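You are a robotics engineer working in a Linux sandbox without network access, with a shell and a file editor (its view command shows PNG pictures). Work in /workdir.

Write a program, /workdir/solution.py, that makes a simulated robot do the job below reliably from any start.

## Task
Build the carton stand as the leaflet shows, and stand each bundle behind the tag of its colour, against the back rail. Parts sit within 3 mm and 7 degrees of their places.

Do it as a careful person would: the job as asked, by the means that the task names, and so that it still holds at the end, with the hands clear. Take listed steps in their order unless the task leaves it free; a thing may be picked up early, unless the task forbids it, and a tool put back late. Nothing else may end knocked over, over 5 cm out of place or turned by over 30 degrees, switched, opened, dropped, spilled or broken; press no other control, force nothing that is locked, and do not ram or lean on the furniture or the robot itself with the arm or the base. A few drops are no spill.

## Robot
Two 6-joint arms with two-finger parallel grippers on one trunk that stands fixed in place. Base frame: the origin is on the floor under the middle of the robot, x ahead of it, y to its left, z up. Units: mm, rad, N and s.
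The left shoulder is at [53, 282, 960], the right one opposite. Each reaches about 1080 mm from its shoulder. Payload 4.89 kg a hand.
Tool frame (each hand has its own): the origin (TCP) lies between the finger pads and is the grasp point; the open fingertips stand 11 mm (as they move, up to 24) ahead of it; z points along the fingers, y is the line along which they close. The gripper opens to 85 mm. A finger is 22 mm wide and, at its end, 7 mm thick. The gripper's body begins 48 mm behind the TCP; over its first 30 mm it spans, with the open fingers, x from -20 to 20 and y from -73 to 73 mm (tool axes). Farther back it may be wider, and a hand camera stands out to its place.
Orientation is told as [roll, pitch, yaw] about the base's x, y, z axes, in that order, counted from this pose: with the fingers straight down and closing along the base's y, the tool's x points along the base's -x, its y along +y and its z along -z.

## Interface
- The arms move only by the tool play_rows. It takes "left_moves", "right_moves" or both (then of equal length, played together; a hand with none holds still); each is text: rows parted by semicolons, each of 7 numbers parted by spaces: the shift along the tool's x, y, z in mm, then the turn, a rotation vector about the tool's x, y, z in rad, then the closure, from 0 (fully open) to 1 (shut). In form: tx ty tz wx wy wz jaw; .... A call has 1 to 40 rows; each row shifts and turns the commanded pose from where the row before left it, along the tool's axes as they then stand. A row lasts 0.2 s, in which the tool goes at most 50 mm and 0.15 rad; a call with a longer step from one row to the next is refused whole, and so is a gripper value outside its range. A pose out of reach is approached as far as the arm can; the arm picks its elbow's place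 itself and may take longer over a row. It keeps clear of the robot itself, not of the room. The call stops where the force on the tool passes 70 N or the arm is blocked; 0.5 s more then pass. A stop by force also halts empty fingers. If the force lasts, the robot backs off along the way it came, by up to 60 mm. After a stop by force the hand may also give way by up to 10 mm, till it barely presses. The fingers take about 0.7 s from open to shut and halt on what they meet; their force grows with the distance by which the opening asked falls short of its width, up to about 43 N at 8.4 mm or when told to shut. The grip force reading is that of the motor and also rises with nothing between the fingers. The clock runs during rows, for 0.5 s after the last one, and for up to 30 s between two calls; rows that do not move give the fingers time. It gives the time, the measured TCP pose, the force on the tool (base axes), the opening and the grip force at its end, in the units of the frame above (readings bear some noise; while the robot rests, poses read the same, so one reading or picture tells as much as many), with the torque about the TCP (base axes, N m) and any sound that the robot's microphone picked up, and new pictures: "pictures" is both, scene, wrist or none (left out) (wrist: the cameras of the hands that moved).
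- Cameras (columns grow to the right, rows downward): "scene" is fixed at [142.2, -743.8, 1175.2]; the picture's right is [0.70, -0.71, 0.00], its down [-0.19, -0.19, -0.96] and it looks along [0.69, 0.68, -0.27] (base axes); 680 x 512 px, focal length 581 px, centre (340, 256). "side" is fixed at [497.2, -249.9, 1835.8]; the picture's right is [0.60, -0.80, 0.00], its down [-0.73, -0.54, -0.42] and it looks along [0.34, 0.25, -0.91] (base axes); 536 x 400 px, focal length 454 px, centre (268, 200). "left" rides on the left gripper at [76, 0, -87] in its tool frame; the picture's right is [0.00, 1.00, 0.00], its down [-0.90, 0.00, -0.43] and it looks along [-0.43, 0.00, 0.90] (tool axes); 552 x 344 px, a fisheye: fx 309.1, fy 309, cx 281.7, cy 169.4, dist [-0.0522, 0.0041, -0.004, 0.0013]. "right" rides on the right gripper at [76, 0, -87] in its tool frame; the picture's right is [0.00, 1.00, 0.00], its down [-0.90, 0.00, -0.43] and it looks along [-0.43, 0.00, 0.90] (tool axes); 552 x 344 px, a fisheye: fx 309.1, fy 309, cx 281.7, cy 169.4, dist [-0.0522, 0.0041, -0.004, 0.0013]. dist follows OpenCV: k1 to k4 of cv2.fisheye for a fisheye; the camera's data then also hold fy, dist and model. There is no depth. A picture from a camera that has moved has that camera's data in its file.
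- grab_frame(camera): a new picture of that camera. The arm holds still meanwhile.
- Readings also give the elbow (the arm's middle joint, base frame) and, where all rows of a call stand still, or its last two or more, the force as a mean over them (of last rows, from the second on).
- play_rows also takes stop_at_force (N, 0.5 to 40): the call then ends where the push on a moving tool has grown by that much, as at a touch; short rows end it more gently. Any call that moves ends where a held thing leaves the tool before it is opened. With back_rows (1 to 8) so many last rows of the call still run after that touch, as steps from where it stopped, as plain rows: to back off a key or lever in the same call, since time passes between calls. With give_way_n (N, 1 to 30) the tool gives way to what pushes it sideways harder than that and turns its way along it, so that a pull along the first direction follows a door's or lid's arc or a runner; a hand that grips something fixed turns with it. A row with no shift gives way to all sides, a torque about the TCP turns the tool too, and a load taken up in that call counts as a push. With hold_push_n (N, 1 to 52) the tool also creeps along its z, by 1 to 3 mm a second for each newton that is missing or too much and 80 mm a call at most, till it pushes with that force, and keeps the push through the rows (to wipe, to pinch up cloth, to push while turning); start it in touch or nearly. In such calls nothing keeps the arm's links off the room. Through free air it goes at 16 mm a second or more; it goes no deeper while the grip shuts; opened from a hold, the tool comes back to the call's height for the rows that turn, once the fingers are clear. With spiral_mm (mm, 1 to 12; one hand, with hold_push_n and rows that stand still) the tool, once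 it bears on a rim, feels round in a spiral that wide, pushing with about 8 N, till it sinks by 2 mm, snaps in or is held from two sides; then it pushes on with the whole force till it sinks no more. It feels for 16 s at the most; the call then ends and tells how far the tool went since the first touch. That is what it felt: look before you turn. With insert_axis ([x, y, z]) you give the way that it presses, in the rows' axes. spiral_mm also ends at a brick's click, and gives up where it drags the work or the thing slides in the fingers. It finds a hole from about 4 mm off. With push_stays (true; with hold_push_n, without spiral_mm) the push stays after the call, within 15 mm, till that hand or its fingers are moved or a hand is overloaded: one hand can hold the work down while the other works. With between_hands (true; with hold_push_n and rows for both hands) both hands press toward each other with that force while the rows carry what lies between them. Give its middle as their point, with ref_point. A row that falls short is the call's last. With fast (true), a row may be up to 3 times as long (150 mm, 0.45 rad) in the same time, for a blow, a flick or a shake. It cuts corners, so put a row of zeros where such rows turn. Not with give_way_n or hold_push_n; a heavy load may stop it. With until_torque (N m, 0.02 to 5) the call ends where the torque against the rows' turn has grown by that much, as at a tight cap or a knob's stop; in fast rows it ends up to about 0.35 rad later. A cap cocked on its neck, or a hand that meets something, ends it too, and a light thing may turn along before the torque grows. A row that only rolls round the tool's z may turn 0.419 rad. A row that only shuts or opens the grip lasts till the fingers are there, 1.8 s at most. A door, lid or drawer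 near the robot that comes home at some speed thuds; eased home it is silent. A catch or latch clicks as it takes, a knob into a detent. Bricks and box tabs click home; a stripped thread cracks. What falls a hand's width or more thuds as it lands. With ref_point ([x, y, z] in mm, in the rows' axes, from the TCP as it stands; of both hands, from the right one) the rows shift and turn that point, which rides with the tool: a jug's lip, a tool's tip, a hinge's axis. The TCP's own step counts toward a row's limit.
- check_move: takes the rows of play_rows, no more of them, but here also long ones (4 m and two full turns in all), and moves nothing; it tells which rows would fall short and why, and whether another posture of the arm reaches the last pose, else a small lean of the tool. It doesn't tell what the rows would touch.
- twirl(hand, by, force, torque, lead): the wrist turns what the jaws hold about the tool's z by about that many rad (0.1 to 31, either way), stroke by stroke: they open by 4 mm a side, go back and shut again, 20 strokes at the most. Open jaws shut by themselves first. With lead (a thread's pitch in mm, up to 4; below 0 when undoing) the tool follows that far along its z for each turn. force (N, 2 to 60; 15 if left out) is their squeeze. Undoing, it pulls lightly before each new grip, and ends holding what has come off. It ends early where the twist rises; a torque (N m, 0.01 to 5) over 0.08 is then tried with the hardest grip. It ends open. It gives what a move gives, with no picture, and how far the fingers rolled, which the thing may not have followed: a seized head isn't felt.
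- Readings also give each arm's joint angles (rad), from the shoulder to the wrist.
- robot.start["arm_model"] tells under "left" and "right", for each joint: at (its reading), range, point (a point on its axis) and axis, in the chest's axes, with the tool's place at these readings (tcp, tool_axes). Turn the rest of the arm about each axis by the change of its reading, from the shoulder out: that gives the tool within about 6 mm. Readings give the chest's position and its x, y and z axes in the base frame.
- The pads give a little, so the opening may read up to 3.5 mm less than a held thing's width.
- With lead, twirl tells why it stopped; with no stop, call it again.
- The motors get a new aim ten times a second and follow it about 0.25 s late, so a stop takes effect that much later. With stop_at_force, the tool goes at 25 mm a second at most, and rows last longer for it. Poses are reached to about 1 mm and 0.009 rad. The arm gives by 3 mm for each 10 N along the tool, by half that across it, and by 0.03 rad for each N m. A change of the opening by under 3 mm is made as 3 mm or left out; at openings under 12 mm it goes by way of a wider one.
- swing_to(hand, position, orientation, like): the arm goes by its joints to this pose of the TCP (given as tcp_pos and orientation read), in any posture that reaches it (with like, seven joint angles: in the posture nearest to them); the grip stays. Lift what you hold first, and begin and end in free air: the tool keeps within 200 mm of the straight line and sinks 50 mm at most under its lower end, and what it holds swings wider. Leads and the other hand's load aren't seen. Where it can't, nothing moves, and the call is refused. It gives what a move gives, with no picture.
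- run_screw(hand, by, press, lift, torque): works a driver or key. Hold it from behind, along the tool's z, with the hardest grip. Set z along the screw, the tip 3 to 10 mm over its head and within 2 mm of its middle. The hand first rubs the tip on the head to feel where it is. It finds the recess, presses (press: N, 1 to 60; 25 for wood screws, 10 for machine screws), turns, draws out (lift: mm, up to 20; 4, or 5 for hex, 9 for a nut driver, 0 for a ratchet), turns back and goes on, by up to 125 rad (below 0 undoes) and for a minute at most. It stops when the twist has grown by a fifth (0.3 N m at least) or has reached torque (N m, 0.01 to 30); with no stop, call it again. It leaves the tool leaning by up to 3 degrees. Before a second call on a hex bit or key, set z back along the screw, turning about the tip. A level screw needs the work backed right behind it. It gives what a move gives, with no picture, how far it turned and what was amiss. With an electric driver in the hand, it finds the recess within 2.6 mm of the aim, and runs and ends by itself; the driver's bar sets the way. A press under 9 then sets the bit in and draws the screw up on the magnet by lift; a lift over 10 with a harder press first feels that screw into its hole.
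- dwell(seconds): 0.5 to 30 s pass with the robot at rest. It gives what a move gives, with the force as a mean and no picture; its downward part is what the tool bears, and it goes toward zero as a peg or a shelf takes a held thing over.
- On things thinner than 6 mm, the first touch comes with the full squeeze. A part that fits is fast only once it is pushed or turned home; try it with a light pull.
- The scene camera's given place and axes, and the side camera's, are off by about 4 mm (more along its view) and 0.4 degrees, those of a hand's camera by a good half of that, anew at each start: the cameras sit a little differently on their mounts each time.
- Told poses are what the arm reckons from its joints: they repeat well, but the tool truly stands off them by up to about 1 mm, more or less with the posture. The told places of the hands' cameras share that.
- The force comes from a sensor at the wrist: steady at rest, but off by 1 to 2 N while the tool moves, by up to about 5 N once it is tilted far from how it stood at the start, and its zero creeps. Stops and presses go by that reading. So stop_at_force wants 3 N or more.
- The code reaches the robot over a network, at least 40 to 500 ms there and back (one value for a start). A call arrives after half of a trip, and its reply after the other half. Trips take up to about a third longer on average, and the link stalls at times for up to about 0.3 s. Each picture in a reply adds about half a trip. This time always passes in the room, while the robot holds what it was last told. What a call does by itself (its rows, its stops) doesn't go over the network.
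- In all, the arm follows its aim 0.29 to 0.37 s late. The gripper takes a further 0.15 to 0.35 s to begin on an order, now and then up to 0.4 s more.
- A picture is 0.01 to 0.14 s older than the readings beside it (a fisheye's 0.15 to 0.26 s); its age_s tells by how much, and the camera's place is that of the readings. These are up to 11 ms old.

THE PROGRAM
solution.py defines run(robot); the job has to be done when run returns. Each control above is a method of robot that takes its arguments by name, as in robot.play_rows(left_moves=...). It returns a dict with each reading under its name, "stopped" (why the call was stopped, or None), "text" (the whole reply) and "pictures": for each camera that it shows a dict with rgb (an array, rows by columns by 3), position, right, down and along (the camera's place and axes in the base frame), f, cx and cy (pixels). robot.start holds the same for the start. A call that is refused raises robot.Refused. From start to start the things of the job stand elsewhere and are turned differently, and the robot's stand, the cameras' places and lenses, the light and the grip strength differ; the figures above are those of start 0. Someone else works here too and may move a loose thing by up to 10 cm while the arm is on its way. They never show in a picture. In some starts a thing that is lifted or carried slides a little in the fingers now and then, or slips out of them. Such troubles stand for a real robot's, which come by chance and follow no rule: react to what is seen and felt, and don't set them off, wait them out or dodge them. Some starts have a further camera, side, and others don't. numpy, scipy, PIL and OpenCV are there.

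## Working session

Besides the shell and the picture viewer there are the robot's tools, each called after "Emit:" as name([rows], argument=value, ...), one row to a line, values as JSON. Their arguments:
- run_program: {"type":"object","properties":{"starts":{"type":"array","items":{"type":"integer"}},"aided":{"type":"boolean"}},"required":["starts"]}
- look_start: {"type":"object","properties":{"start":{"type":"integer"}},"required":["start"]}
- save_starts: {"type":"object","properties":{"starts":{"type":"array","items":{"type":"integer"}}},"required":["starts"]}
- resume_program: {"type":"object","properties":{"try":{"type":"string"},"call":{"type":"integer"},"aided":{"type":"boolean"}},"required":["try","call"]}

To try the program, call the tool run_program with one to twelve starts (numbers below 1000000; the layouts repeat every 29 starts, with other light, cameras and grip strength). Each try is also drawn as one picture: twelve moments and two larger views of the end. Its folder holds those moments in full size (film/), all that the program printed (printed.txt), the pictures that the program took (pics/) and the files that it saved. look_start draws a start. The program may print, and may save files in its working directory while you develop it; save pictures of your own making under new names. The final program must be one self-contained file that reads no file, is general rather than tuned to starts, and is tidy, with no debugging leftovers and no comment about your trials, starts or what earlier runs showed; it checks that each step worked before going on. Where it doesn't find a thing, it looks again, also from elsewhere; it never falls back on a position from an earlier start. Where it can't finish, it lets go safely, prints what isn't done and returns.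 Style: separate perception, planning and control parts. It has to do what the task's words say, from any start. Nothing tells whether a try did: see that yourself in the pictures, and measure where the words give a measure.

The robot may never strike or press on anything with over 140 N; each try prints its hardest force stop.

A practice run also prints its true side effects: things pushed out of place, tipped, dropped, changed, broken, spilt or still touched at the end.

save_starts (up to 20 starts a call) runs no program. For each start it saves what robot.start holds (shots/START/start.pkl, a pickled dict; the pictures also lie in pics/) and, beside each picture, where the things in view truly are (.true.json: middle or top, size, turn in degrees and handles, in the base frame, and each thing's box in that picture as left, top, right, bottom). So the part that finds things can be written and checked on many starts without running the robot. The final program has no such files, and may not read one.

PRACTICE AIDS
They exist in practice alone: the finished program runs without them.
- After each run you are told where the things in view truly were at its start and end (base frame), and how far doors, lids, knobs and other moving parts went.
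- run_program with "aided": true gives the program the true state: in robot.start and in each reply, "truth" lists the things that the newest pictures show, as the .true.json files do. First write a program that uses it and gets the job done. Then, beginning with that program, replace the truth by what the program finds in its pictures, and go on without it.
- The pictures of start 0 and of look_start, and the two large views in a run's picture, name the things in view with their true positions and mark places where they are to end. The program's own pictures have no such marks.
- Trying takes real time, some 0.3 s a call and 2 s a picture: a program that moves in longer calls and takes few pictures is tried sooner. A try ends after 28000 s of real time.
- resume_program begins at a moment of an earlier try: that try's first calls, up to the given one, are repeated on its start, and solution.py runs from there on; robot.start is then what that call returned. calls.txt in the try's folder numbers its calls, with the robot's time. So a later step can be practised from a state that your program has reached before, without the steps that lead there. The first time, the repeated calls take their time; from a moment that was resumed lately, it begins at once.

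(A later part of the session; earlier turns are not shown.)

```bash
cd /workdir && cat src/f_control.py src/g_job.py
```

```text
# ======================================================================================
# Control
# ======================================================================================

ROWS_PER_CALL = 40
BRISK, CARRYING, CAREFUL, CREEPING = 40.0, 30.0, 5.0, 2.0  # mm a row
SWING = 0.12  # rad a row


class Trouble(Exception):
    """A step did not go as planned."""


def glide(a, b, stride):
    """One pose for each row on the straight way from a to b; fast ways begin and end gently."""
    distance, angle = gap_between(a, b)
    rows = max(distance / stride, angle / min(SWING, stride / 150))
    steps = np.ones(int(rows) + 1)
    if stride > CAREFUL and rows > 0.3:
        steps = np.r_[0.3, 0.7, np.ones(max(0, int(np.ceil(rows - 2)))), 0.7, 0.3]
    return [between(a, b, share) for share in np.cumsum(steps) / steps.sum()]


class Driver:
    """Plays motions on the robot and keeps the arms' state up to date from its replies."""

    def __init__(self, robot, arms):
        self.robot, self.arms = robot, arms
        self.read(robot.start)
        self.aims = {hand: arm.tool for hand, arm in arms.items()}  # the poses that the arms were last told
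        self.jaws = {hand: float(np.clip(1 - arm.gap / FULL_GAP, 0, 1)) for hand, arm in arms.items()}

    def read(self, reply):
        for hand, arm in self.arms.items():
            rotation = Rotation.from_euler("xyz", reply[f"{hand}_orientation"]).as_matrix() @ FINGERS_DOWN
            arm.tool, arm.gap = pose(reply[f"{hand}_tcp_pos"], rotation), reply[f"{hand}_finger_gap"]
            arm.force = np.array(reply[f"{hand}_contact_force"])
            if arm.held and arm.gap < arm.held_width - 3:
                arm.held.pose, arm.held = None, None
            if arm.held:
                arm.held.pose = arm.tool @ arm.in_hand

    def look(self, arm):
        picture = self.robot.grab_frame(camera=arm.hand)["pictures"][arm.hand]
        view = View(picture, arm, self.arms.values())
        arm.lens = view.lens
        return view

    def play(self, arm, poses, **options):
        """Plays one call that leads through the poses; gives the reply."""
        rows = []
        for a, b in zip([self.aims[arm.hand], *poses], poses):
            step = inverse(a) @ b
            rows.append(" ".join(f"{n:.5f}" for n in (*step[:3, 3], *rotvec_of(step[:3, :3]), self.jaws[arm.hand])))
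        carried = {each: each.held for each in self.arms.values() if each.held}
        reply = self.robot.play_rows(**{f"{arm.hand}_moves": ";".join(rows)}, **options)
        self.read(reply)
        self.aims[arm.hand] = arm.tool if reply["stopped"] else poses[-1]
        for each, part in carried.items():
            if not each.held:
                raise Trouble(f"the {part.name} slipped out of the {each.hand} hand")
        return reply

    def move(self, arm, legs, guard=None):
        """Goes straight to each (pose, stride) in turn; gives why the arm stopped short, or None.

        With a guard, in N, it stops at a touch of that force.
        """
        poses = [self.aims[arm.hand]]
        for corner, stride in legs:
            poses += glide(poses[-1], corner, stride)
        poses = [*poses[1:], poses[-1]]
        for first in range(0, len(poses), ROWS_PER_CALL):
            options = {"stop_at_force": guard} if guard else {}
            stopped = self.play(arm, poses[first:first + ROWS_PER_CALL], **options)["stopped"]
            if stopped:
                return stopped
        return None

    def travel(self, arm, corners):
        """Moves through free air, and then trues the told pose by where the arm came to rest."""
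        stopped = self.move(arm, [(corner, CARRYING if arm.held else BRISK) for corner in corners])
        distance, angle = gap_between(self.aims[arm.hand], arm.tool)
        self.aims[arm.hand] = between(self.aims[arm.hand], arm.tool, 1.0 if distance > 2 or angle > 0.015 else 0.4)
        return stopped or ("out of reach" if distance > 8 else None)

    def set_gap(self, arm, gap):
        self.jaws[arm.hand] = float(np.clip(1 - gap / FULL_GAP, 0, 1))
        self.play(arm, [self.aims[arm.hand]] * 3)

    def feel_for_hole(self, arm):
        """Presses the held part down and feels round until it sinks in."""
        down = arm.tool[:3, :3].T @ -Z
        self.play(arm, [self.aims[arm.hand]] * 3, hold_push_n=10, spiral_mm=4, insert_axis=down.tolist())
        self.aims[arm.hand] = arm.tool


# ======================================================================================
# The job
# ======================================================================================

BENCH_LEVELS = (760, 720, 800, 680, 840)  # the heights at which the board is looked for
BENCH_SPOTS = ((850, 0), (850, -300), (850, 300), (650, 0), (650, -400), (650, 400))
# Looks of the left hand, mirrored for the right: ahead and aside of the base's middle, and the hand's yaw and pitch.
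CALIBRATION_LOOKS = ((0, 0, 0, 15), (0, 0, 90, 0), (0, 0, 0, 45), (0, 0, -90, 0), (0, 0, 150, -30))
SURVEY_LOOKS = (((-60, 40, 0, 15), (-30, 280, 0, 15), (-110, 280, 0, 30)),
                ((-130, 100, 30, 0), (-20, 240, 90, 0), (-60, 420, 0, 15)),
                ((40, 60, 0, 30), (-200, 200, 0, 0), (20, 400, -30, 30)))
BUNDLE_SQUEEZE = 5.0  # mm by which the opening asked falls short of a bundle: a moderate grip
CAGE = 12.5  # an opening that lets a hoop settle but not tip over in its holes
TOLERANCE = (2.2, 3 * DEG)
MOST_STEPS, MOST_TROUBLES = 70, 4


def close(a, b, distance, angle):
    return bool(np.all(np.less(gap_between(a, b), (distance, angle))))


class Job:
    def __init__(self, robot):
        self.scene = Scene()
        self.driver = Driver(robot, self.scene.arms)
        self.calibrated = False

    # ---- Getting about ----

    def travel(self, arm, *goals):
        """Takes the arm to the first of the goals that it has a way to; the other arm makes room if need be."""
        scene, other = self.scene, self.scene.other(arm)
        corners = route(scene, arm, goals, plain_route)
        if corners is None and not other.held and scene.base.level is not None:
            self.park(other)
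            corners = route(scene, arm, goals, plain_route)
        corners = corners or route(scene, arm, goals[:2], winding_route)
        if corners is None:
            raise Trouble(f"the {arm.hand} arm has no clear way")
        stopped = self.driver.travel(arm, corners)
        if stopped:
            raise Trouble(f"the {arm.hand} arm was stopped on its way: {stopped}")

    def park(self, arm):
        goals = [rest_pose(self.scene, arm.hand)]
        corners = route(self.scene, arm, goals, plain_route) or route(self.scene, arm, goals, winding_route)
        if corners:
            self.driver.travel(arm, corners)

    def glance(self, arm, target, distance, yaw=0, pitch=15):
        """A view of the target from about this distance, with the hand turned about so."""
        scene = self.scene
        wanted = turn(yaw * DEG * Z) @ turn(-pitch * DEG * Y) @ FINGERS_DOWN
        candidates = viewpoints(arm.hand, np.asarray(target, float), (distance, 1.2 * distance))
        space = space_of(scene, arm) if scene.other(arm).held else Space(arm.hand, scene.solids(), scene.fence)
        self.travel(arm, *best_viewpoints(space, arm, candidates,
                                          lambda tool: 4 * np.linalg.norm(rotvec_of(tool[:3, :3] @ wanted.T))))
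        return self.driver.look(arm)

    def look_round(self, looks):
        """The views of these looks, by each hand that is free."""
        centre, views = self.scene.base.pose[:3, 3], []
        for arm in sorted(self.scene.arms.values(), key=lambda arm: np.linalg.norm(arm.tool[:3, 3] - centre)):
            side = 1 if arm.hand == "left" else -1
            for ahead, aside, yaw, pitch in () if arm.held else looks:
                views.append(self.glance(arm, centre + [ahead, side * aside, 0], 290, side * yaw, pitch))
        return views

    # ---- Finding the kit ----

    def find_base(self):
        scene, views = self.scene, []
        lowest = min(arm.tool[2, 3] for arm in scene.arms.values())
        scene.fence = Boxes.spanning((0, 2000, -2000, 2000, 0, lowest - 45), (950, 2000, -2000, 2000, 0, 2000))
        for x, y in BENCH_SPOTS:
            arm = scene.arms["left" if y > 0 else "right"]
            views.append(self.glance(arm, (x, y, BENCH_LEVELS[0]), 400))
            if locate_base(scene, views, BENCH_LEVELS, (500, 1100, -600, 600)):
                scene.fence_in(unsure=True)
                return
        raise Trouble("the base was not found")

    def true_cameras(self):
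        self.find_base()
        calibrate(self.scene, self.look_round(CALIBRATION_LOOKS))
        self.calibrated = True

    def rise(self, arm):
        """Lifts a free hand over the height of the tallest part."""
        heights = self.scene.base.level + TALLEST + np.array([50, 80, 110])
        if arm.tool[2, 3] < heights[0] - 10 and not arm.held:
            self.travel(arm, *(raised(arm.hand, arm.tool, height) for height in heights), rest_pose(self.scene, arm.hand))

    def survey(self):
        """Looks the bench over: checks what is known, and looks again from elsewhere while a part is missing."""
        scene, views = self.scene, []
        for arm in scene.arms.values():
            self.rise(arm)
        try:
            for looks in SURVEY_LOOKS:
                scene.fence_in(unsure=True)
                fresh = self.look_round(looks)
                views += fresh
                take_stock(scene, fresh, views)
                missing = [part.name for part in scene.parts if part.pose is None]
                if not missing:
                    return
            raise Trouble(f"not found: {', '.join(missing)}")
        finally:
            scene.fence_in()

    # ---- Moving one part ----

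    def pick(self, plan):
        """Takes the part up, unless it has moved since the plan was made."""
        scene, driver, part, grip = self.scene, self.driver, plan.part, plan.grip
        arm, planned = scene.arms[plan.hand], part.pose
        self.travel(arm, plan.pick.free)
        driver.set_gap(arm, plan.pick.opening)
        if part.seat is None and not track(scene, part, [driver.look(arm)]):
            raise Trouble(f"the {part.name} is no longer where it was")
        if not close(planned, part.pose, 4, 4 * DEG):
            return
        correction = part.pose @ inverse(planned)
        free, grasp = correction @ plan.pick.free, part.pose @ inverse(grip.in_hand)
        met_something = driver.move(arm, [(free, CREEPING), (grasp, CAREFUL)], guard=6)
        if not met_something:
            driver.set_gap(arm, grip.width - BUNDLE_SQUEEZE if part.kind == "bundle" else 0)
        if met_something or not grip.width - 3.5 < arm.gap < grip.width + 2:
            driver.set_gap(arm, plan.pick.opening)
            driver.move(arm, [(free, 2 * CAREFUL)])
            raise Trouble(f"the fingers did not get hold of the {part.name}")
        arm.held, arm.held_width, arm.in_hand = part, arm.gap, inverse(arm.tool) @ part.pose
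        part.seat, part.goal = None, plan.place
        stopped = driver.move(arm, [(correction @ plan.pick.lifted, CAREFUL)])
        if stopped:
            raise Trouble(f"the {part.name} could not be lifted: {stopped}")

    def watch(self, part, watcher, passing):
        """Places the free hand where it sees the base and the part."""
        poses = watching_poses(self.scene, watcher, part, passing)
        if not poses or poses[0] is not watcher.tool:
            self.travel(watcher, *poses)

    def look_both(self):
        return [self.driver.look(arm) for arm in self.scene.arms.values()]

    def measure_in_hand(self, arm):
        """Finds how the held part truly lies in the hand, against the base as both cameras see it."""
        seen = fit_on_base(self.scene, arm.held, self.look_both(), arm.held.pose)
        if seen is None:
            raise Trouble(f"the {arm.held.name} was not seen over the base")
        arm.held.pose = self.scene.base.pose @ seen
        arm.in_hand = inverse(arm.tool) @ arm.held.pose

    def lower(self, arm, place, feeling):
        """Lowers the held part straight into its place; tells whether it got there."""
        part, driver = arm.held, self.driver
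        goal = self.scene.base.pose @ place @ inverse(arm.in_hand)
        height = (arm.tool - goal)[2, 3]
        upright = place[2, 2] > 0.9999
        if part.kind == "bundle":
            short = -4 * self.scene.base.pose[:3, 0]
            if driver.move(arm, [(shifted(goal, short + height * Z), CREEPING), (shifted(goal, short + 2 * Z), CAREFUL)], guard=5):
                return False
            driver.move(arm, [(shifted(goal, 2 * Z - short / 8), CREEPING / 2)], guard=4)
            driver.move(arm, [(shifted(driver.aims[arm.hand], -3.5 * Z), CREEPING / 2)], guard=5)
        else:
            driver.move(arm, [(shifted(goal, (height - 5) * Z), CREEPING)], guard=8)
            driver.move(arm, [(shifted(goal, -2.0 * upright * Z), CREEPING)], guard=6)
            if feeling and (arm.tool - goal)[2, 3] > 2.5:
                driver.feel_for_hole(arm)
        return (arm.tool - goal)[2, 3] < 2.5

    def put(self, plan):
        """Carries the held part over its place and sets it in, unless it is seen to lie otherwise than planned."""
        scene, driver, part = self.scene, self.driver, plan.part
        arm = scene.arms[plan.hand]
        put_down = scene.base.pose @ plan.place @ inverse(plan.grip.in_hand)
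        over = inverse(scene.base.pose) @ plan.put.lifted @ plan.grip.in_hand
        self.travel(arm, plan.put.lifted)
        self.watch(part, scene.other(arm), (put_down, plan.put.free))
        for attempt in range(4):
            self.measure_in_hand(arm)
            if not close(put_down, scene.base.pose @ plan.place @ inverse(arm.in_hand), 6, 4 * DEG):
                return
            if self.lower(arm, plan.place, feeling=attempt > 0):
                break
            driver.move(arm, [(scene.base.pose @ over @ inverse(arm.in_hand), CAREFUL)])
        else:
            raise Trouble(f"the {part.name} did not go in")
        arm.held = None
        if part.kind == "hoop":
            driver.set_gap(arm, CAGE)
        driver.set_gap(arm, plan.put.opening)
        driver.move(arm, [(shifted(driver.aims[arm.hand], (plan.put.free - put_down)[:3, 3]), 2 * CAREFUL)])
        place = min(part.places, key=lambda place: sum(gap_between(place, plan.place)))
        part.seat = fit_on_base(scene, part, self.look_both(), scene.base.pose @ place)
        if part.seat is None:
            raise Trouble(f"the {part.name} was not seen in its place")
        scene.set_base(scene.base.pose)

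    # ---- The leaflet's steps ----

    @staticmethod
    def in_place(part):
        return part.seat is not None and any(close(part.seat, place, *TOLERANCE) for place in part.places)

    def plan_for(self, part):
        """The plan for this part, to the free place that it was meant for or else to the farthest one."""
        scene = self.scene
        taken = [other.seat for other in scene.parts if other.kind == part.kind and other is not part and other.seat is not None]
        places = [place for place in part.places if all(abs((place - seat)[1, 3]) > 20 for seat in taken)]
        if part.goal is None:
            places.sort(key=lambda place: -round(gap_between(scene.base.pose @ place, part.pose)[0]))
        else:
            places.sort(key=lambda place: round(abs((place - part.goal)[1, 3])))
        return plan_transfer(scene, part, places[:2]) or plan_transfer(scene, part, places[2:])

    def next_plan(self):
        """The plan for the part in hand, or for the next in the leaflet's order; None once all are in place."""
        scene = self.scene
        held = [arm.held for arm in scene.arms.values() if arm.held]
        nearest_first = sorted(scene.hoops, key=lambda hoop: gap_between(hoop.pose, scene.base.pose)[0])
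        for step in (held, nearest_first, [scene.rail], scene.tags, scene.bundles):
            waiting = [part for part in step if not self.in_place(part)]
            for part in waiting:
                plan = self.plan_for(part)
                if plan:
                    return plan
            if waiting:
                raise Trouble(f"no hand can take the {waiting[0].name} to its place")
        return None

    def build(self):
        self.true_cameras()
        troubles, sure = 0, False
        for _ in range(MOST_STEPS):
            try:
                if not sure:
                    self.survey()
                sure, plan = True, self.next_plan()
                if plan is None:
                    break
                if plan.pick:
                    self.pick(plan)
                else:
                    self.put(plan)
            except Trouble as trouble:
                print(f"Looking again: {trouble}")
                troubles, sure = troubles + 1, False
                if troubles > MOST_TROUBLES:
                    raise
        for arm in self.scene.arms.values():
            self.park(arm)


def run(robot):
    job = Job(robot)
    try:
        job.build()
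    except Trouble as trouble:
        print(f"Stopped: {trouble}")
```

```bash
cd /workdir && for f in build.sh hooks.py dry.py fake.py stock.py replay.py util.py truths.py bench.py fitshow.py x_pass.py; do echo "#### $f"; cat dev/$f; done; ls
```

```text
#### build.sh
#!/bin/bash
# build.sh [final]: concatenates src into solution.py (with dev hooks unless final)
cd /workdir; cat src/*.py > dev/main.py
if [ "$1" = final ]; then cp dev/main.py solution.py; else cat dev/main.py dev/hooks.py ${1:+dev/$1.py} > solution.py; fi
#### hooks.py


# ---------------- dev hooks ----------------
import time as _t, pickle as _pk, traceback as _tb
np.set_printoptions(precision=2, suppress=True, linewidth=220)
def _P6(p): return None if p is None else np.r_[p[:3,3],rotvec_of(p[:3,:3])/DEG]
_S={'clock':0,'n':0,'views':0}
def _log(*a): print('[%3d %5.0fs]'%(_S['n'],_S['clock']),*a,flush=True)
_play=Driver.play
def _dplay(self,arm,poses,**o):
    try: r=_play(self,arm,poses,**o)
    except Trouble:
        r=_S['last'];_S['n']+=1;_log('   LOST in play',arm.hand,len(poses),'at',arm.tool[:3,3],'gap',arm.gap,r['text'].replace('\n',' | ')[-300:],r['stopped']);raise
    _S['clock']=r['clock'];_S['n']+=1
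    e=twist_between(poses[-1],arm.tool)
    extra=[x for x in r['text'].split('\n') if not x.startswith(('left_','right_','chest','clock','left joints','right joints','stopped')) and x.strip()]
    if o or r['stopped'] or extra or np.linalg.norm(e[:3])>1.5 or _VERBOSE:
        _log('   play',arm.hand,len(poses),o or '','at',arm.tool[:3,3],'err',np.r_[e[:3],e[3:]/DEG],'F',arm.force,'gap',arm.gap,r[arm.hand+'_grip_force'],(r['stopped'] or '')[:130],extra or '')
    return r
Driver.play=_dplay
_VERBOSE=True
_look=Driver.look
def _dlook(self,arm):
    v=_look(self,arm);_S['n']+=1;v.n=_S['n']
    sc=_S['job'].scene
    _S.setdefault('snaps',{})[v.n]=dict(hand=arm.hand,arms={h:(a.tool,a.gap,a.camera_fix) for h,a in sc.arms.items()},parts={p.name:(p.pose,p.level,p.seat,(p.holder.centres,p.holder.halves,p.holder.axes)) for p in sc.parts})
    return v
Driver.look=_dlook
_fit=fit
def fit(views,items,others,reaches,mounts=None):
    r=_fit(views,items,others,reaches,mounts)
    if (len(views)<=2 and _S['n']>3) or mounts is not None or r[0].support>0.5 and _S['n']>3:
        for it,f in zip(items,r):
            d=twist_between(it[1],f.pose)
            _log('   fit',it[0].kind,it[0].tint,[getattr(v,'n',0) for v in views],'sup %.2f n %d'%(f.support,f.count),'moved',np.r_[d[:3],d[3:]/DEG],'sd',np.r_[f.spread[:3],f.spread[3:]/DEG])
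    if mounts: _log('mounts',{h:_P6(m) for h,m in mounts.items()})
    return r
def _wrap(cls,name,before=None,after=None):
    f=getattr(cls,name)
    def g(self,*a,**k):
        if before: before(self,*a,**k)
        r=f(self,*a,**k)
        if after: after(self,r,*a,**k)
        return r
    setattr(cls,name,g)
def _desc(self,pl):
    if pl is None: return
    sc=self.scene
    t=pl.part.pose@inverse(pl.grip.in_hand);u=sc.base.pose@pl.place@inverse(pl.grip.in_hand)
    site=apply(inverse(pl.grip.in_hand),[0,0,fingertip(pl.grip.width)-PAD_DEPTH])
    _log('PLAN' if pl.pick else 'PUT ','%-13s %-5s cost %4.1f site %s w%2d tilt %2.0f roll %4.0f/%4.0f str %3.0f/%3.0f room %.1f/%.1f open %d/%d lean %.0f'%(pl.part.name,pl.hand,pl.cost,np.round(site),pl.grip.width,np.arccos(-t[2,2])/DEG,posture(pl.hand,t).roll/DEG,posture(pl.hand,u).roll/DEG,posture(pl.hand,t).stretch,posture(pl.hand,u).stretch,(pl.pick or pl.put).room,pl.put.room,(pl.pick or pl.put).opening,pl.put.opening,np.arccos(min(1,pl.place[2,2]))/DEG),'cpu %.0f'%_t.process_time())
_wrap(Job,'next_plan',after=_desc)
def _dump(self,*a,**k):
    for p in self.scene.parts: _log('PART',p.name,_P6(p.pose))
_wrap(Job,'survey',after=_dump)
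def _seat(self,r,plan):
    if plan.part.seat is None: return
    p=plan.part;pl=min(p.places,key=lambda q:sum(gap_between(q,p.seat)));d=twist_between(pl,p.seat)
    _log('SEAT',p.name,np.r_[d[:3],d[3:]/DEG],'base',_P6(self.scene.base.pose))
_wrap(Job,'put',after=_seat)
_wrap(Job,'__init__',after=lambda self,r,*a:_S.update(job=self))
_Tinit=Trouble.__init__
def _tinit(self,*a):
    _Tinit(self,*a);_log('TROUBLE',*a)
Trouble.__init__=_tinit
_run=run
def run(robot):
    try: _run(robot)
    except Exception: _tb.print_exc(file=__import__('sys').stdout)
    finally:
        _pk.dump(_S.get('snaps'),open('snaps.pkl','wb'));_log('END cpu %.0f'%_t.process_time())

_read=Driver.read
def _dread(self,reply):
    _S['last']=reply;_read(self,reply)
Driver.read=_dread
#### dry.py
from util import *
from truths import truth
def scene_of(s):
    sc=Scene();T=truth(s)
    d=pickle.load(open(f'/workdir/shots/{s}/start.pkl','rb'))
    for h,a in sc.arms.items():
        a.tool=pose(d[h+'_tcp_pos'],FINGERS_DOWN);a.lens=Lens(d['pictures'][h])
    hs=list(sc.hoops)
    for t in T:
        n=t['name'];yaw=(t['yaw']+90)*DEG;c=t['centre']
        if n=='stand base': sc.base.level=758;sc.set_base(pose((c[0],c[1],780),turn(yaw*Z)));continue
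        if n=='wire hoop':p=hs.pop(0)
        elif n=='back rail':p=sc.rail
        elif 'size tag' in n:p=[q for q in sc.tags if q.shape.tint==n.split()[0]][0]
        elif 'bundle' in n:p=[q for q in sc.bundles if q.shape.tint==n.split('-')[0]][0]
        else: continue
        note_resting(sc,p,pose((c[0],c[1],t['foot_top_z'][0]),turn(yaw*Z)),t['foot_top_z'][0])
    sc.fence_in()
    return sc
def desc(sc,pl):
    if pl is None: return 'NONE'
    t=pl.part.pose@inverse(pl.grip.in_hand);u=sc.base.pose@pl.place@inverse(pl.grip.in_hand)
    site=apply(inverse(pl.grip.in_hand),[0,0,fingertip(pl.grip.width)-PAD_DEPTH])
    return '%-13s %-5s cost %4.1f site %s w%2d tilt %2.0f roll %4.0f/%4.0f str %3.0f/%3.0f room %.1f/%.1f open %d/%d lean %.0f turn %.0f'%(pl.part.name,pl.hand,pl.cost,np.round(site),pl.grip.width,np.arccos(-t[2,2])/DEG,posture(pl.hand,t).roll/DEG,posture(pl.hand,u).roll/DEG,posture(pl.hand,t).stretch,posture(pl.hand,u).stretch,(pl.pick or pl.put).room,pl.put.room,(pl.pick or pl.put).opening,pl.put.opening,np.arccos(min(1,pl.place[2,2]))/DEG,gap_between(pl.part.pose,sc.base.pose@pl.place)[1]/DEG)
def seat(sc,p,place):
    p.seat=min(p.places,key=lambda q:sum(gap_between(q,place)));sc.set_base(sc.base.pose)
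if __name__=='__main__':
  for s in map(int,sys.argv[1:]):
    sc=scene_of(s);print('==',s,P6(sc.base.pose))
    mid=np.mean([h.pose[:3,3] for h in sc.hoops],0)
    cols=sorted(HOLE_COLUMNS,key=lambda y:-np.linalg.norm(apply(sc.base.pose,(25,y,0))-mid))
    hoops=sorted(sc.hoops,key=lambda h:np.linalg.norm(h.pose[:3,3]-sc.base.pose[:3,3]))
    todo=[(h,[q for q in h.places if q[1,3]==y]) for h,y in zip(hoops,cols)]+[(p,p.places) for p in [sc.rail,*sc.tags,*[sc.bundles[k] for k in (2,3,0,1)]]]
    for p,places in todo:
        t=time.time();pl=plan_transfer(sc,p,places);print(desc(sc,pl),'%.1fs'%(time.time()-t),flush=True)
        seat(sc,p,pl.place if pl else places[0])
#### fake.py
"""kinematic dry run: perception replaced by truth"""
import sys;sys.path.insert(0,'/workdir/dev')
from dry import *
class Fake:
    Refused=RuntimeError
    def __init__(s,n):
        s.start=pickle.load(open(f'/workdir/shots/{n}/start.pkl','rb'));s.clock=0;s.calls=0;s.pics=0
        s.T={h:pose(s.start[h+'_tcp_pos'],FINGERS_DOWN) for h in HANDS};s.gap={h:85. for h in HANDS};s.width=0;s.jaw={h:0 for h in HANDS}
    def play_rows(s,left_moves=None,right_moves=None,**k):
        h='left' if left_moves else 'right';rows=[np.array(r.split(),float) for r in (left_moves or right_moves).split(';')]
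        assert len(rows)<=40
        for r in rows:
            assert np.linalg.norm(r[:3])<=50 and np.linalg.norm(r[3:6])<=.15,r
            s.T[h]=s.T[h]@pose(r[:3],turn(r[3:6]));s.clock+=max(.2,np.linalg.norm(r[:3])/25 if k else 0)
            if posture(h,s.T[h]).stretch>816: print('  !! stretch',posture(h,s.T[h]).stretch)
        if r[6]!=s.jaw[h]: s.gap[h]=max(85*(1-r[6]),s.width if 85*(1-r[6])<s.width else 0);s.clock+=.7
        s.jaw[h]=r[6];s.clock+=.8;s.calls+=1
        o=dict(stopped=None,text='',clock=s.clock)
        for h in HANDS: o.update({h+'_tcp_pos':s.T[h][:3,3],h+'_orientation':Rotation.from_matrix(s.T[h][:3,:3]@FINGERS_DOWN).as_euler('xyz'),h+'_finger_gap':s.gap[h],h+'_contact_force':[0,0,0],h+'_grip_force':0})
        return o
    def grab_frame(s,camera):
        s.pics+=1;c=s.T[camera]@CAMERA_ON_TOOL
        return dict(pictures={camera:dict(s.start['pictures'][camera],position=c[:3,3],down=c[:3,1],along=c[:3,2])})
def go(n,verbose=False):
    tr=scene_of(n);R=Fake(n)
    def lb(sc,*a): note_resting(sc,sc.base,tr.base.pose,758);return True
    def loc(sc,parts,*a):
        for p in parts:
            q=[q for q in tr.parts if q.name==p.name][0];note_resting(sc,p,q.pose,q.level)
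    main.locate_base=lb;main.locate=loc;main.calibrate=lambda *a:None;main.track=lambda *a:True
    main.fit_on_base=lambda sc,p,v,g:inverse(sc.base.pose)@g
    job=Job(R);np_=job.next_plan
    def nx():
        pl=np_()
        if pl:
            R.width=pl.grip.width
            if verbose: print('%4.0f'%R.clock,desc(job.scene,pl))
        return pl
    job.next_plan=nx
    pk=job.park
    def park(a):
        r=pk(a);R.parks=getattr(R,'parks',0)+1
        if verbose: print('   park',a.hand,r)
        return r
    job.park=park
    wt=job.watch
    def watch(p,w,ps):
        wt(p,w,ps);sc=job.scene;k=sc.other(w)
        own=knowledge(k,k.tool,p.shape,p.pose,sc.solids(without=[p]));o=knowledge(w,w.tool,p.shape,p.pose,Boxes.joined([sc.solids(without=[p]),k.boxes()]))
        b=knowledge(w,w.tool,sc.base.shape,sc.base.pose,Boxes.joined([sc.solids(without=[sc.base]),k.boxes()]))
        d=doubt(own+o,GRIPPED),doubt(o,GRIPPED),doubt(b,RESTING);R.worst=max(getattr(R,'worst',(0,'')),(round(d[0],2),p.name))
        if verbose: print('     watch',w.tool[:3,3],'doubt %.2f %.2f %.2f'%d)
    job.watch=watch
    t=time.time()
    try: job.build();res='ok'
    except Trouble as e: res='TROUBLE %s after %s'%(e,[p.name for p in job.scene.parts if p.seat is not None][-1:])
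    print(n,res,'sim %.0f calls %d pics %d parks %d cpu %.0f'%(R.clock,R.calls,R.pics,getattr(R,'parks',0),time.time()-t),getattr(R,'worst',0),flush=True)
if __name__=='__main__':
    for n in sys.argv[1:]: go(int(n),len(sys.argv)==2)
#### stock.py
"""re-runs take_stock on a run's first survey views"""
from replay import *
r=Run(sys.argv[1]);ns=sorted(r.snaps)
k=int(sys.argv[2]) if len(sys.argv)>2 else 11
sc=r.scene(ns[k]);views=[r.view(n) for n in ns[k:k+6]]
_f=main.note_resting
_fr=main.fit_resting
def fr(sc,p,*a,**k):
    x=_fr(sc,p,*a,**k)
    if x.support>.5: print('   ',p.name,P6(x.pose),'%.2f'%x.support,x.count)
    return x
main.fit_resting=fr
t=time.time();take_stock(sc,views,views);print(time.time()-t)
for p in sc.parts: print(p.name,None if p.pose is None else P6(p.pose))
#### replay.py
from util import *
class Run:
    def __init__(s,name):
        s.dir=glob.glob(f'/workdir/runs/{name}*')[0];s.snaps=pickle.load(open(s.dir+'/snaps.pkl','rb'))
    def scene(s,n):
        d=s.snaps[n];sc=Scene()
        for h,(t,g,f) in d['arms'].items(): sc.arms[h].tool,sc.arms[h].gap,sc.arms[h].camera_fix=t,g,f
        for p in sc.parts:
            p.pose,lv,p.seat,h=d['parts'][p.name];p.holder=Boxes(*h)
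            if p is sc.base: sc.level=lv
        if sc.base.pose is not None: sc.fence_in()
        return sc
    def file(s,n):
        fs=sorted(f for f in glob.glob(s.dir+'/pics/*.png') if '/000_' not in f and f.endswith(('left.png','right.png')))
        return fs[len(fs)-len(s.snaps)+sorted(s.snaps).index(n)]
    def view(s,n,fix_from=None):
        sc=s.scene(n);h=s.snaps[n]['hand'];f=s.file(n)
        if fix_from: sc.arms[h].camera_fix=s.snaps[fix_from]['arms'][h][2]
        d=json.load(open(f[:-4]+'.json'));d['rgb']=cv2.imread(f)[...,::-1].copy()
        v=View(d,sc.arms[h],sc.arms.values());v.n=n;return v
    def show(s,ns,cols=2,scale=1.5,at=None):
        ims=[]
        for n in ns:
            sc=s.scene(at or n);v=s.view(n)
            im=draw(v,[(p.shape,p.pose) for p in sc.located()],Boxes.joined(p.holder for p in sc.parts),s=scale)
            cv2.putText(im,str(n)+v.hand,(4,16),0,.6,(0,255,255),1);ims.append(im)
        tile(ims,cols)
def part(sc,name): return [p for p in sc.parts if p.name==name][0]
if __name__=='__main__':
    r=Run(sys.argv[1]);ns=list(map(int,sys.argv[2:]));r.show(ns,2 if len(ns)<=4 else 3,1.5 if len(ns)<=4 else 1)
#### util.py
import sys;sys.path.insert(0,'/workdir/dev')
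from main import *
import main,json,pickle,glob,time
np.set_printoptions(precision=2,suppress=True,linewidth=200)
def loadview(f,gap=85,fix=None):
    d=json.load(open(f[:-4]+'.json'));d['rgb']=cv2.imread(f)[...,::-1].copy()
    a=Arm('left' if 'left' in f else 'right');a.gap=gap
    if fix: a.camera_fix=fix[a.hand]
    a.tool=pose(d['position'],frame(np.array(d['down']),np.array(d['along'])))@inverse(CAMERA_ON_TOOL)
    v=View(d,a,[a]);v.tool=a.tool;return v
def draw(v,items,others=Boxes(),s=2,crop=None,boxes=False):
    im=cv2.resize(np.clip(v.rgb*1.1,0,255).astype('u1'),None,fx=s,fy=s,interpolation=cv2.INTER_CUBIC)
    for k,(sh,w) in enumerate(items):
        rest=[a.boxes.at(b) for j,(a,b) in enumerate(items) if j!=k]
        e=find_edges(v,v.pose,sh,w,Boxes.joined([others,v.blind,*rest]),1)
        for p,f,m in zip(v.project(e.points),e.found,e.miss):
            cv2.circle(im,tuple(np.round((p+.5)*s-.5).astype(int)),1,(0,255,0) if f and abs(m)<1.2 else (255,0,255),-1)
    if boxes:
        for p in v.project(v.blind.only(slice(0,14)).skin(5)): cv2.circle(im,tuple(np.round((p+.5)*s).astype(int)),0,(0,255,255),-1)
    if crop: im=im[crop[1]*s:crop[3]*s,crop[0]*s:crop[2]*s]
    return im[...,::-1].copy()
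def tile(ims,cols,out='/workdir/dev/a.png'):
    h=max(i.shape[0] for i in ims);w=max(i.shape[1] for i in ims)
    S=np.zeros(((len(ims)+cols-1)//cols*h,cols*w,3),'u1')
    for k,i in enumerate(ims): S[k//cols*h:k//cols*h+i.shape[0],k%cols*w:k%cols*w+i.shape[1]]=i
    cv2.imwrite(out,S)
def P6(p): return np.r_[p[:3,3],rotvec_of(p[:3,:3])/DEG]
#### truths.py
import json,glob,pickle,numpy as np
def truth(s):
    T={}
    for f in sorted(glob.glob(f'/workdir/shots/{s}/pics/*.true.json')):
        for t in json.load(open(f))['things']:
            T[(t['name'],tuple(t['centre']))]=t
    return list(T.values())
if __name__=='__main__':
  for s in range(29):
    try: d=pickle.load(open(f'/workdir/shots/{s}/start.pkl','rb'))
    except: continue
    T=truth(s)
    b=[t for t in T if t['name']=='stand base'][0]
    print('== start',s,list(d['pictures']),'base',b['centre'],b['yaw'],b['size'],'L',d['left_tcp_pos'],'R',d['right_tcp_pos'], 'scene',d['pictures']['scene']['position'])
    a=np.radians(b['yaw']+90);R=np.array([[np.cos(a),np.sin(a)],[-np.sin(a),np.cos(a)]])
    o=[]
    for t in sorted(T,key=lambda t:(t['name'].split()[-1],t['centre'][1])):
        if t is b: continue
        p=R@(np.array(t['centre'][:2])-b['centre'][:2])
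        o.append(f"{t['name'][:6]}{t['name'].split()[-1][:3]}({p[0]:.0f},{p[1]:.0f},{t['yaw']-b['yaw']:.0f})")
    print('   ',' '.join(o))
#### bench.py
"""re-runs the paired-look fits of old runs"""
from replay import *
import re
def pairs(name):
    L=open(Run(name).dir+'/printed.txt').read().split('\n');cur=None;out=[];first=False
    for i,l in enumerate(L):
        if 'PUT ' in l: cur=(l[18:31].strip(),l[32:37].strip());first=True
        m=re.search(r'fit base yellow \[(\d+), (\d+)\] ',l)
        if m and cur and ' fit ' in L[i+1]:
            seat='SEAT' in L[i+2] or 'in its place' in L[i+2]
            if seat or first: out.append((cur,seat,int(m[1]),int(m[2]),L[i+1][L[i+1].index('sup'):L[i+1].index(' sd')]))
            first=False
    return out
def one(r,cur,seat,a,b):
    sc=r.scene(b);p=part(sc,cur[0]);vs=[r.view(a),r.view(b)];arm=sc.arms[cur[1]]
    if seat:
        pl=min(p.places,key=lambda q:sum(gap_between(sc.base.pose@q,p.pose)));g=guesses_in_place(sc,p,pl)
    else:
        site=inverse(p.pose)@arm.tool@pose((0,0,13))
        if p.kind=='hoop': site=pose(site[:3,3],frame(site[:3,1],np.cross(X,site[:3,1])))
        arm.held=p;arm.grip=Grip(inverse(arm.tool)@p.pose,6,site,0);g=guesses_in_hand(arm)
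    log=[];_f=main.fit
    def f(*a,**k):
        x=_f(*a,**k);log.append('%.2f/%d %.2f/%d'%(x[0].support,x[0].count,x[-1].support,x[-1].count));return x
    main.fit=f;b0=sc.base.pose;w=fit_by_stand(sc,p,vs,g);main.fit=_f
    d=None if w is None else twist_between(inverse(b0)@g[0][0].guess,inverse(sc.base.pose)@w) if seat else twist_between(g[0][0].guess,w)
    return sc,p,w,vs,(None if w is None else np.round(np.r_[d[:3],d[3:]/DEG],1)),log
if __name__=='__main__':
  for name in sys.argv[2:]:
    r=Run(name)
    for cur,seat,a,b,old in pairs(name):
        if seat!=(sys.argv[1]=='seat'): continue
        t=time.time();sc,p,w,vs,d,log=one(r,cur,seat,a,b)
        print(name[-1],b,'%-13s %s'%(cur[0],cur[1][0]),d,log[:3],len(log),'%.1fs'%(time.time()-t))
#### fitshow.py
"""fitshow.py RUN n [n..]: re-run the paired fit that ends at look n; crops round the part"""
from bench import *
ims=[]
for arg in sys.argv[1:]:
  name,n=arg.split(':');r=Run(name)
  for cur,seat,a,b,old in pairs(name):
    if b==int(n):
        sc,p,w,vs,d,log=one(r,cur,seat,a,b);print(d,log)
        if w is None: w=p.pose
        for v in vs:
            c=v.project(apply(w,p.shape.middle)).astype(int);R=60 if p.kind=='tag' else 120;s=480//(2*R)
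            x,y=np.clip(c[0]-R,0,552-2*R),np.clip(c[1]-R,0,344-2*R)
            ims.append(draw(v,[(p.shape,w)],sc.solids(without=[p]),s=s,crop=(x,y,x+2*R,y+2*R)))
tile(ims,2)
#### x_pass.py

def run(robot):
    job=Job(robot);sc=job.scene;d=job.driver;L,R=sc.arms['left'],sc.arms['right']
    d.set_gap(L,6);d.set_gap(R,24)
    c=np.array([650,0,1000.])
    def tool(p,pointing,axis): return pose(p-13*pointing,frame(axis,pointing))
    def rows(arm,b):
        s=inverse(d.aims[arm.hand])@b
        return " ".join(f"{n:.5f}" for n in (*s[:3,3],*rotvec_of(s[:3,:3]),d.jaws[arm.hand]))
    pl=unit(np.array([0,-1,-1.]));pr=unit(np.array([0,1,-1.]))
    # part: z axis = -pr ; left pinches low on the part, closing along x ; right comes along pr closing along pl
    for name,off,gapL in (('hoop',np.array([-45,0,0])+58*pr,6),('tag',34*pr-9*pl,34)):
        d.set_gap(L,gapL)
        tl=min((tool(c+off,pl,s*X) for s in (1,-1)),key=lambda t:-(t@CAMERA_ON_TOOL)[:3,3]@pr)
        tr=min((tool(c,pr,s*pl) for s in (1,-1)),key=lambda t:abs(posture('right',t).roll))
        print(name,'model distance',body_boxes('left',tl,gapL).distance_to(body_boxes('right',tr,24),100),posture('left',tl)[:3],posture('right',tr)[:3])
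        d.travel(R,unwound('right',R.tool,shifted(tr,-120*pr)));d.travel(L,unwound('left',L.tool,tl))
        r=robot.check_move(right_moves=rows(R,tr));print(r['text'])
        for back in (60,40,20,10,0):
            d.move(R,[(shifted(tr,-back*pr),5)],guard=6)
            print('  back',back,'model distance',L.boxes().distance_to(R.boxes(),100), _S['last']['text'][-200:].replace('\n',' | '))
        d.look(L);d.look(R)
        d.move(R,[(shifted(tr,-120*pr),20)])
dev
old
pics
runs
shots
solution.py
src
start0
```

View /workdir/start0/pics/000_side.png

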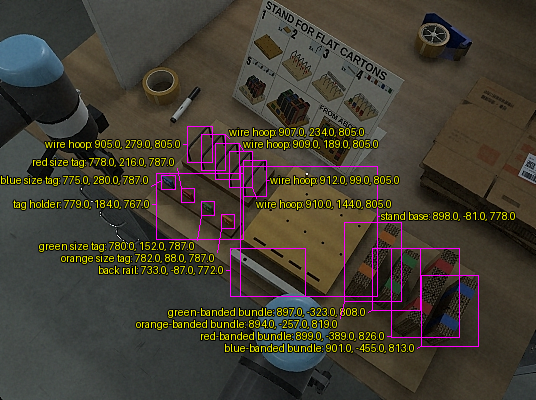

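```bash
cd /workdir && python dev/truths.py | head -8; ls runs; grep -v "fit \|play" runs/011_start3/printed.txt | cut -c1-220 | tail -40; grep -B3 -A3 LOST runs/011_start*/printed.txt | cut -c1-330
```

```text
== start 0 ['scene', 'right', 'left', 'side'] base [898.0, -81.0, 778.0] -88.0 [250.0, 250.0, 40.0] L [641.8, 257.3, 1095.0] R [571.8, -226.6, 1084.1] scene [ 142.2 -743.8 1175.2]
    blue-bbun(-10,-374,0) red-babun(-10,-308,0) green-bun(-9,-242,0) orangebun(-10,-176,0) tag hohol(-110,269,0) wire hhoo(20,179,0) wire hhoo(20,224,0) wire hhoo(20,269,0) wire hhoo(20,314,0) wire hhoo(20,360,0) back rrai(-165,-0,0) orangetag(-110,173,0) green tag(-110,237,0) red sitag(-110,301,0) blue stag(-110,365,0)
== start 1 ['scene', 'right', 'left', 'side'] base [835.0, -120.0, 778.0] -90.0 [250.0, 250.0, 40.0] L [618.1, 301.3, 1097.0] R [616.4, -238.9, 1041.4] scene [  95.1  471.5 1220.5]
    stand boa(-30,0,0) blue-bbun(-10,-373,0) red-babun(-10,-307,0) green-bun(-10,-241,0) orangebun(-10,-175,0) wire hhoo(20,180,0) wire hhoo(20,225,0) wire hhoo(20,270,0) wire hhoo(20,315,0) wire hhoo(20,360,0) back rrai(-165,64,-1) orangetag(-110,173,0) green tag(-110,237,0) red sitag(-110,301,0) blue stag(-110,365,0)
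== start 2 ['scene', 'right', 'left', 'side'] base [849.0, -88.0, 778.0] -90.0 [250.0, 250.0, 40.0] L [636.0, 215.7, 1020.7] R [604.7, -323.7, 1092.3] scene [ 379.   640.5 1159.1]
    blue-bbun(-11,-373,0) red-babun(-11,-307,0) green-bun(-25,-255,183) orangebun(-11,-175,0) tag hohol(-110,269,0) wire hhoo(20,180,0) wire hhoo(20,225,0) wire hhoo(20,270,0) wire hhoo(20,315,0) wire hhoo(20,360,0) back rrai(-165,0,0) orangetag(-110,173,0) green tag(-110,237,0) red sitag(-110,301,0) blue stag(-110,365,0)
== start 3 ['scene', 'right', 'left', 'side'] base [801.0, -32.0, 778.0] -89.0 [250.0, 250.0, 40.0] L [659.5, 348.9, 1089.3] R [532.5, -175.0, 1071.9] scene [ 161.1  594.1 1302.7]
    blue-bbun(-14,-373,0) red-babun(-13,-307,0) green-bun(-12,-241,0) orangebun(-12,-175,0) tag hohol(-108,270,0) wire hhoo(21,181,0) wire hhoo(21,226,0) wire hhoo(22,271,0) wire hhoo(22,316,0) wire hhoo(22,361,0) back rrai(-165,2,0) orangetag(-109,174,0) green tag(-109,238,0) red sitag(-108,302,0) blue stag(-108,366,0)
002_start1
004_start0
005_start0
006_start0
007_start0
008_start0
009_start0
010_start0
011_start0
011_start1
011_start2
011_start3
011_start4
011_start5
012_start0
[ 35    74s] PART blue tag [687.74 332.85 762.06  -0.     0.     0.13]
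[ 35    74s] PART orange tag [688.99 140.15 762.06  -0.     0.    -0.37]
[ 35    74s] PART red tag [688.09 268.27 762.06   0.     0.    -1.  ]
[ 35    74s] PART green bundle [ 792.05 -273.16  758.06    0.      0.      0.  ]
[ 35    74s] PART blue bundle [ 793.7  -405.04  758.06    0.      0.      0.24]
[ 35    74s] PART orange bundle [ 791.94 -207.4   758.06   -0.      0.      0.29]
[ 35    74s] PART red bundle [ 792.95 -339.39  758.06    0.      0.      0.34]
[ 35    74s] PLAN hoop 5        left  cost  4.0 site [ 0.  0. 83.] w 6 tilt 20 roll  -11/ -29 str 625/778 room 9.2/5.6 open 24/24 lean 0 cpu 9
[ 41    91s] PUT  hoop 5        left  cost  3.9 site [ 1.  1. 83.] w 6 tilt 20 roll  -11/ -29 str 630/778 room 6.6/6.6 open 24/24 lean 0 cpu 9
[ 50   105s] TROUBLE the hoop 5 was not seen over the base
Looking again: the hoop 5 was not seen over the base
[ 58   124s] PART base [801.38 -31.85 780.06   0.     0.     0.37]
[ 58   124s] PART hoop 1 [819.2  237.41 761.86   0.     0.     0.17]
[ 58   124s] PART hoop 2 [819.02 282.71 761.86   0.     0.     0.26]
[ 58   124s] PART hoop 3 [818.63 327.91 761.86   0.     0.     0.27]
[ 58   124s] PART hoop 4 [819.31 192.26 761.86   0.     0.     0.33]
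[ 58   124s] PART hoop 5 [ 826.79 -134.76  789.9     0.18   -0.23    0.62]
[ 58   124s] PART back rail [636.39 -33.02 758.06  -0.     0.     0.23]
[ 58   124s] PART green tag [689.23 204.47 762.06   0.     0.    -0.8 ]
[ 58   124s] PART blue tag [687.74 332.85 762.06  -0.     0.     0.13]
[ 58   124s] PART orange tag [689.41 140.02 762.06   0.     0.    -0.35]
[ 58   124s] PART red tag [688.09 268.27 762.06   0.     0.    -1.  ]
[ 58   124s] PART green bundle [ 792.55 -273.06  758.06   -0.      0.      0.15]
[ 58   124s] PART blue bundle [ 793.86 -405.04  758.06    0.     -0.      0.26]
[ 58   124s] PART orange bundle [ 792.35 -207.41  758.06    0.      0.      0.23]
[ 58   124s] PART red bundle [ 793.65 -339.65  758.06   -0.     -0.      0.14]
[ 58   124s] PUT  hoop 5        left  cost  5.1 site [ 0.  0. 82.] w 6 tilt 20 roll  -31/ -31 str 783/780 room 5.0/5.0 open 17/17 lean 0 cpu 11
[ 74   147s] SEAT hoop 5 [ 0.79 -0.17 -0.23 -0.09 -0.22  0.51] base [801.1  -31.52 780.06   0.     0.     0.37]
[ 74   147s] PLAN hoop 4        left  cost  2.8 site [ 0.  0. 83.] w 6 tilt 10 roll   -8/ -26 str 651/780 room 9.2/9.2 open 24/24 lean 0 cpu 12
[ 80   160s] PUT  hoop 4        left  cost  2.9 site [ 0.  1. 83.] w 6 tilt 10 roll   -8/ -26 str 657/781 room 8.6/8.6 open 24/24 lean 0 cpu 13
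[ 80   160s] TROUBLE the hoop 4 slipped out of the left hand
Looking again: the hoop 4 slipped out of the left hand
[119   225s] TROUBLE not found: hoop 4
Looking again: not found: hoop 4
[156   288s] TROUBLE not found: hoop 4
Looking again: not found: hoop 4
[193   351s] TROUBLE not found: hoop 4
Looking again: not found: hoop 4
Stopped: not found: hoop 4
[193   351s] END cpu 35
runs/011_start2/printed.txt-[239   516s]    play left 12 {'stop_at_force': 6} at [739.1 216.4 817.4] err [-0.06 -0.1  -0.07  0.09 -0.23 -0.09] F [-0.5  0.  -0.3] gap 24.0 0.0  
runs/011_start2/printed.txt-[240   518s]    play left 3  at [739.1 216.3 817.4] err [-0.06 -0.2  -0.07 -0.08  0.17 -0.16] F [-0.8  0.3  0.2] gap 5.9 34.5  
runs/011_start2/printed.txt-[240   518s] TROUBLE the red tag slipped out of the left hand
runs/011_start2/printed.txt:[241   518s]    LOST in play left 8 at [738.8 216.1 847.3] gap 0.0 : [306.1, -445.0, 1305.9] | left joints allow a turn about the tool's z of: [1.396, -4.538] | chest position: [-0.0, -0.0, 959.9] | chest axes: [[1.0, 0.0, 0.0], [0.0, 1.0, 0.0], [0.0, 0.0, 1.0]] | stopped in row 8 (left hand): the hel
runs/011_start2/printed.txt-Looking again: the red tag slipped out of the left hand
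runs/011_start2/printed.txt-[242   523s]    play left 7  at [738.7 216.3 969.1] err [-0.1   0.2  -0.33  0.    0.    0.  ] F [-0.8  0.3 -1. ] gap 0.0 29.4  
runs/011_start2/printed.txt-[243   525s]    play right 6  at [ 686.3 -202.1  970. ] err [-0.7  -0.4   0.57  0.   -0.   -0.  ] F [ 0.1 -1.5 -1.6] gap 23.2 0.0  
--
runs/011_start3/printed.txt-[ 80   160s]    play left 8  at [816.9 193.3 887.2] err [-0.17  0.32 -0.71  0.11  0.03  0.15] F [ 0.3 -1.2 -1. ] gap 6.0 39.8  
runs/011_start3/printed.txt-[ 80   160s] PUT  hoop 4        left  cost  2.9 site [ 0.  1. 83.] w 6 tilt 10 roll   -8/ -26 str 657/781 room 8.6/8.6 open 24/24 lean 0 cpu 13
runs/011_start3/printed.txt-[ 80   160s] TROUBLE the hoop 4 slipped out of the left hand
runs/011_start3/printed.txt:[ 81   160s]    LOST in play left 13 at [820.5  52.5 886.2] gap 0.0 .9, 1263.0] | left joints allow a turn about the tool's z of: [3.316, -2.618] | chest position: [-0.2, -0.1, 960.1] | chest axes: [[1.0, -0.0001, 0.0], [0.0001, 1.0, 0.0001], [0.0, -0.0001, 1.0]] | stopped in row 7 (left hand): the he
runs/011_start3/printed.txt-Looking again: the hoop 4 slipped out of the left hand
runs/011_start3/printed.txt-[ 82   164s]    play left 6  at [820.6  52.5 968.2] err [0.1  0.   0.14 0.   0.   0.  ] F [-0.2 -0.4 -0.7] gap 0.0 33.3  
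runs/011_start3/printed.txt-[ 83   166s]    play right 5  at [ 827.6 -265.7  968.4] err [ 0.4  -0.1   0.34  0.    0.   -0.  ] F [-0.8  0.6  0.2] gap 85.2 0.0  
```

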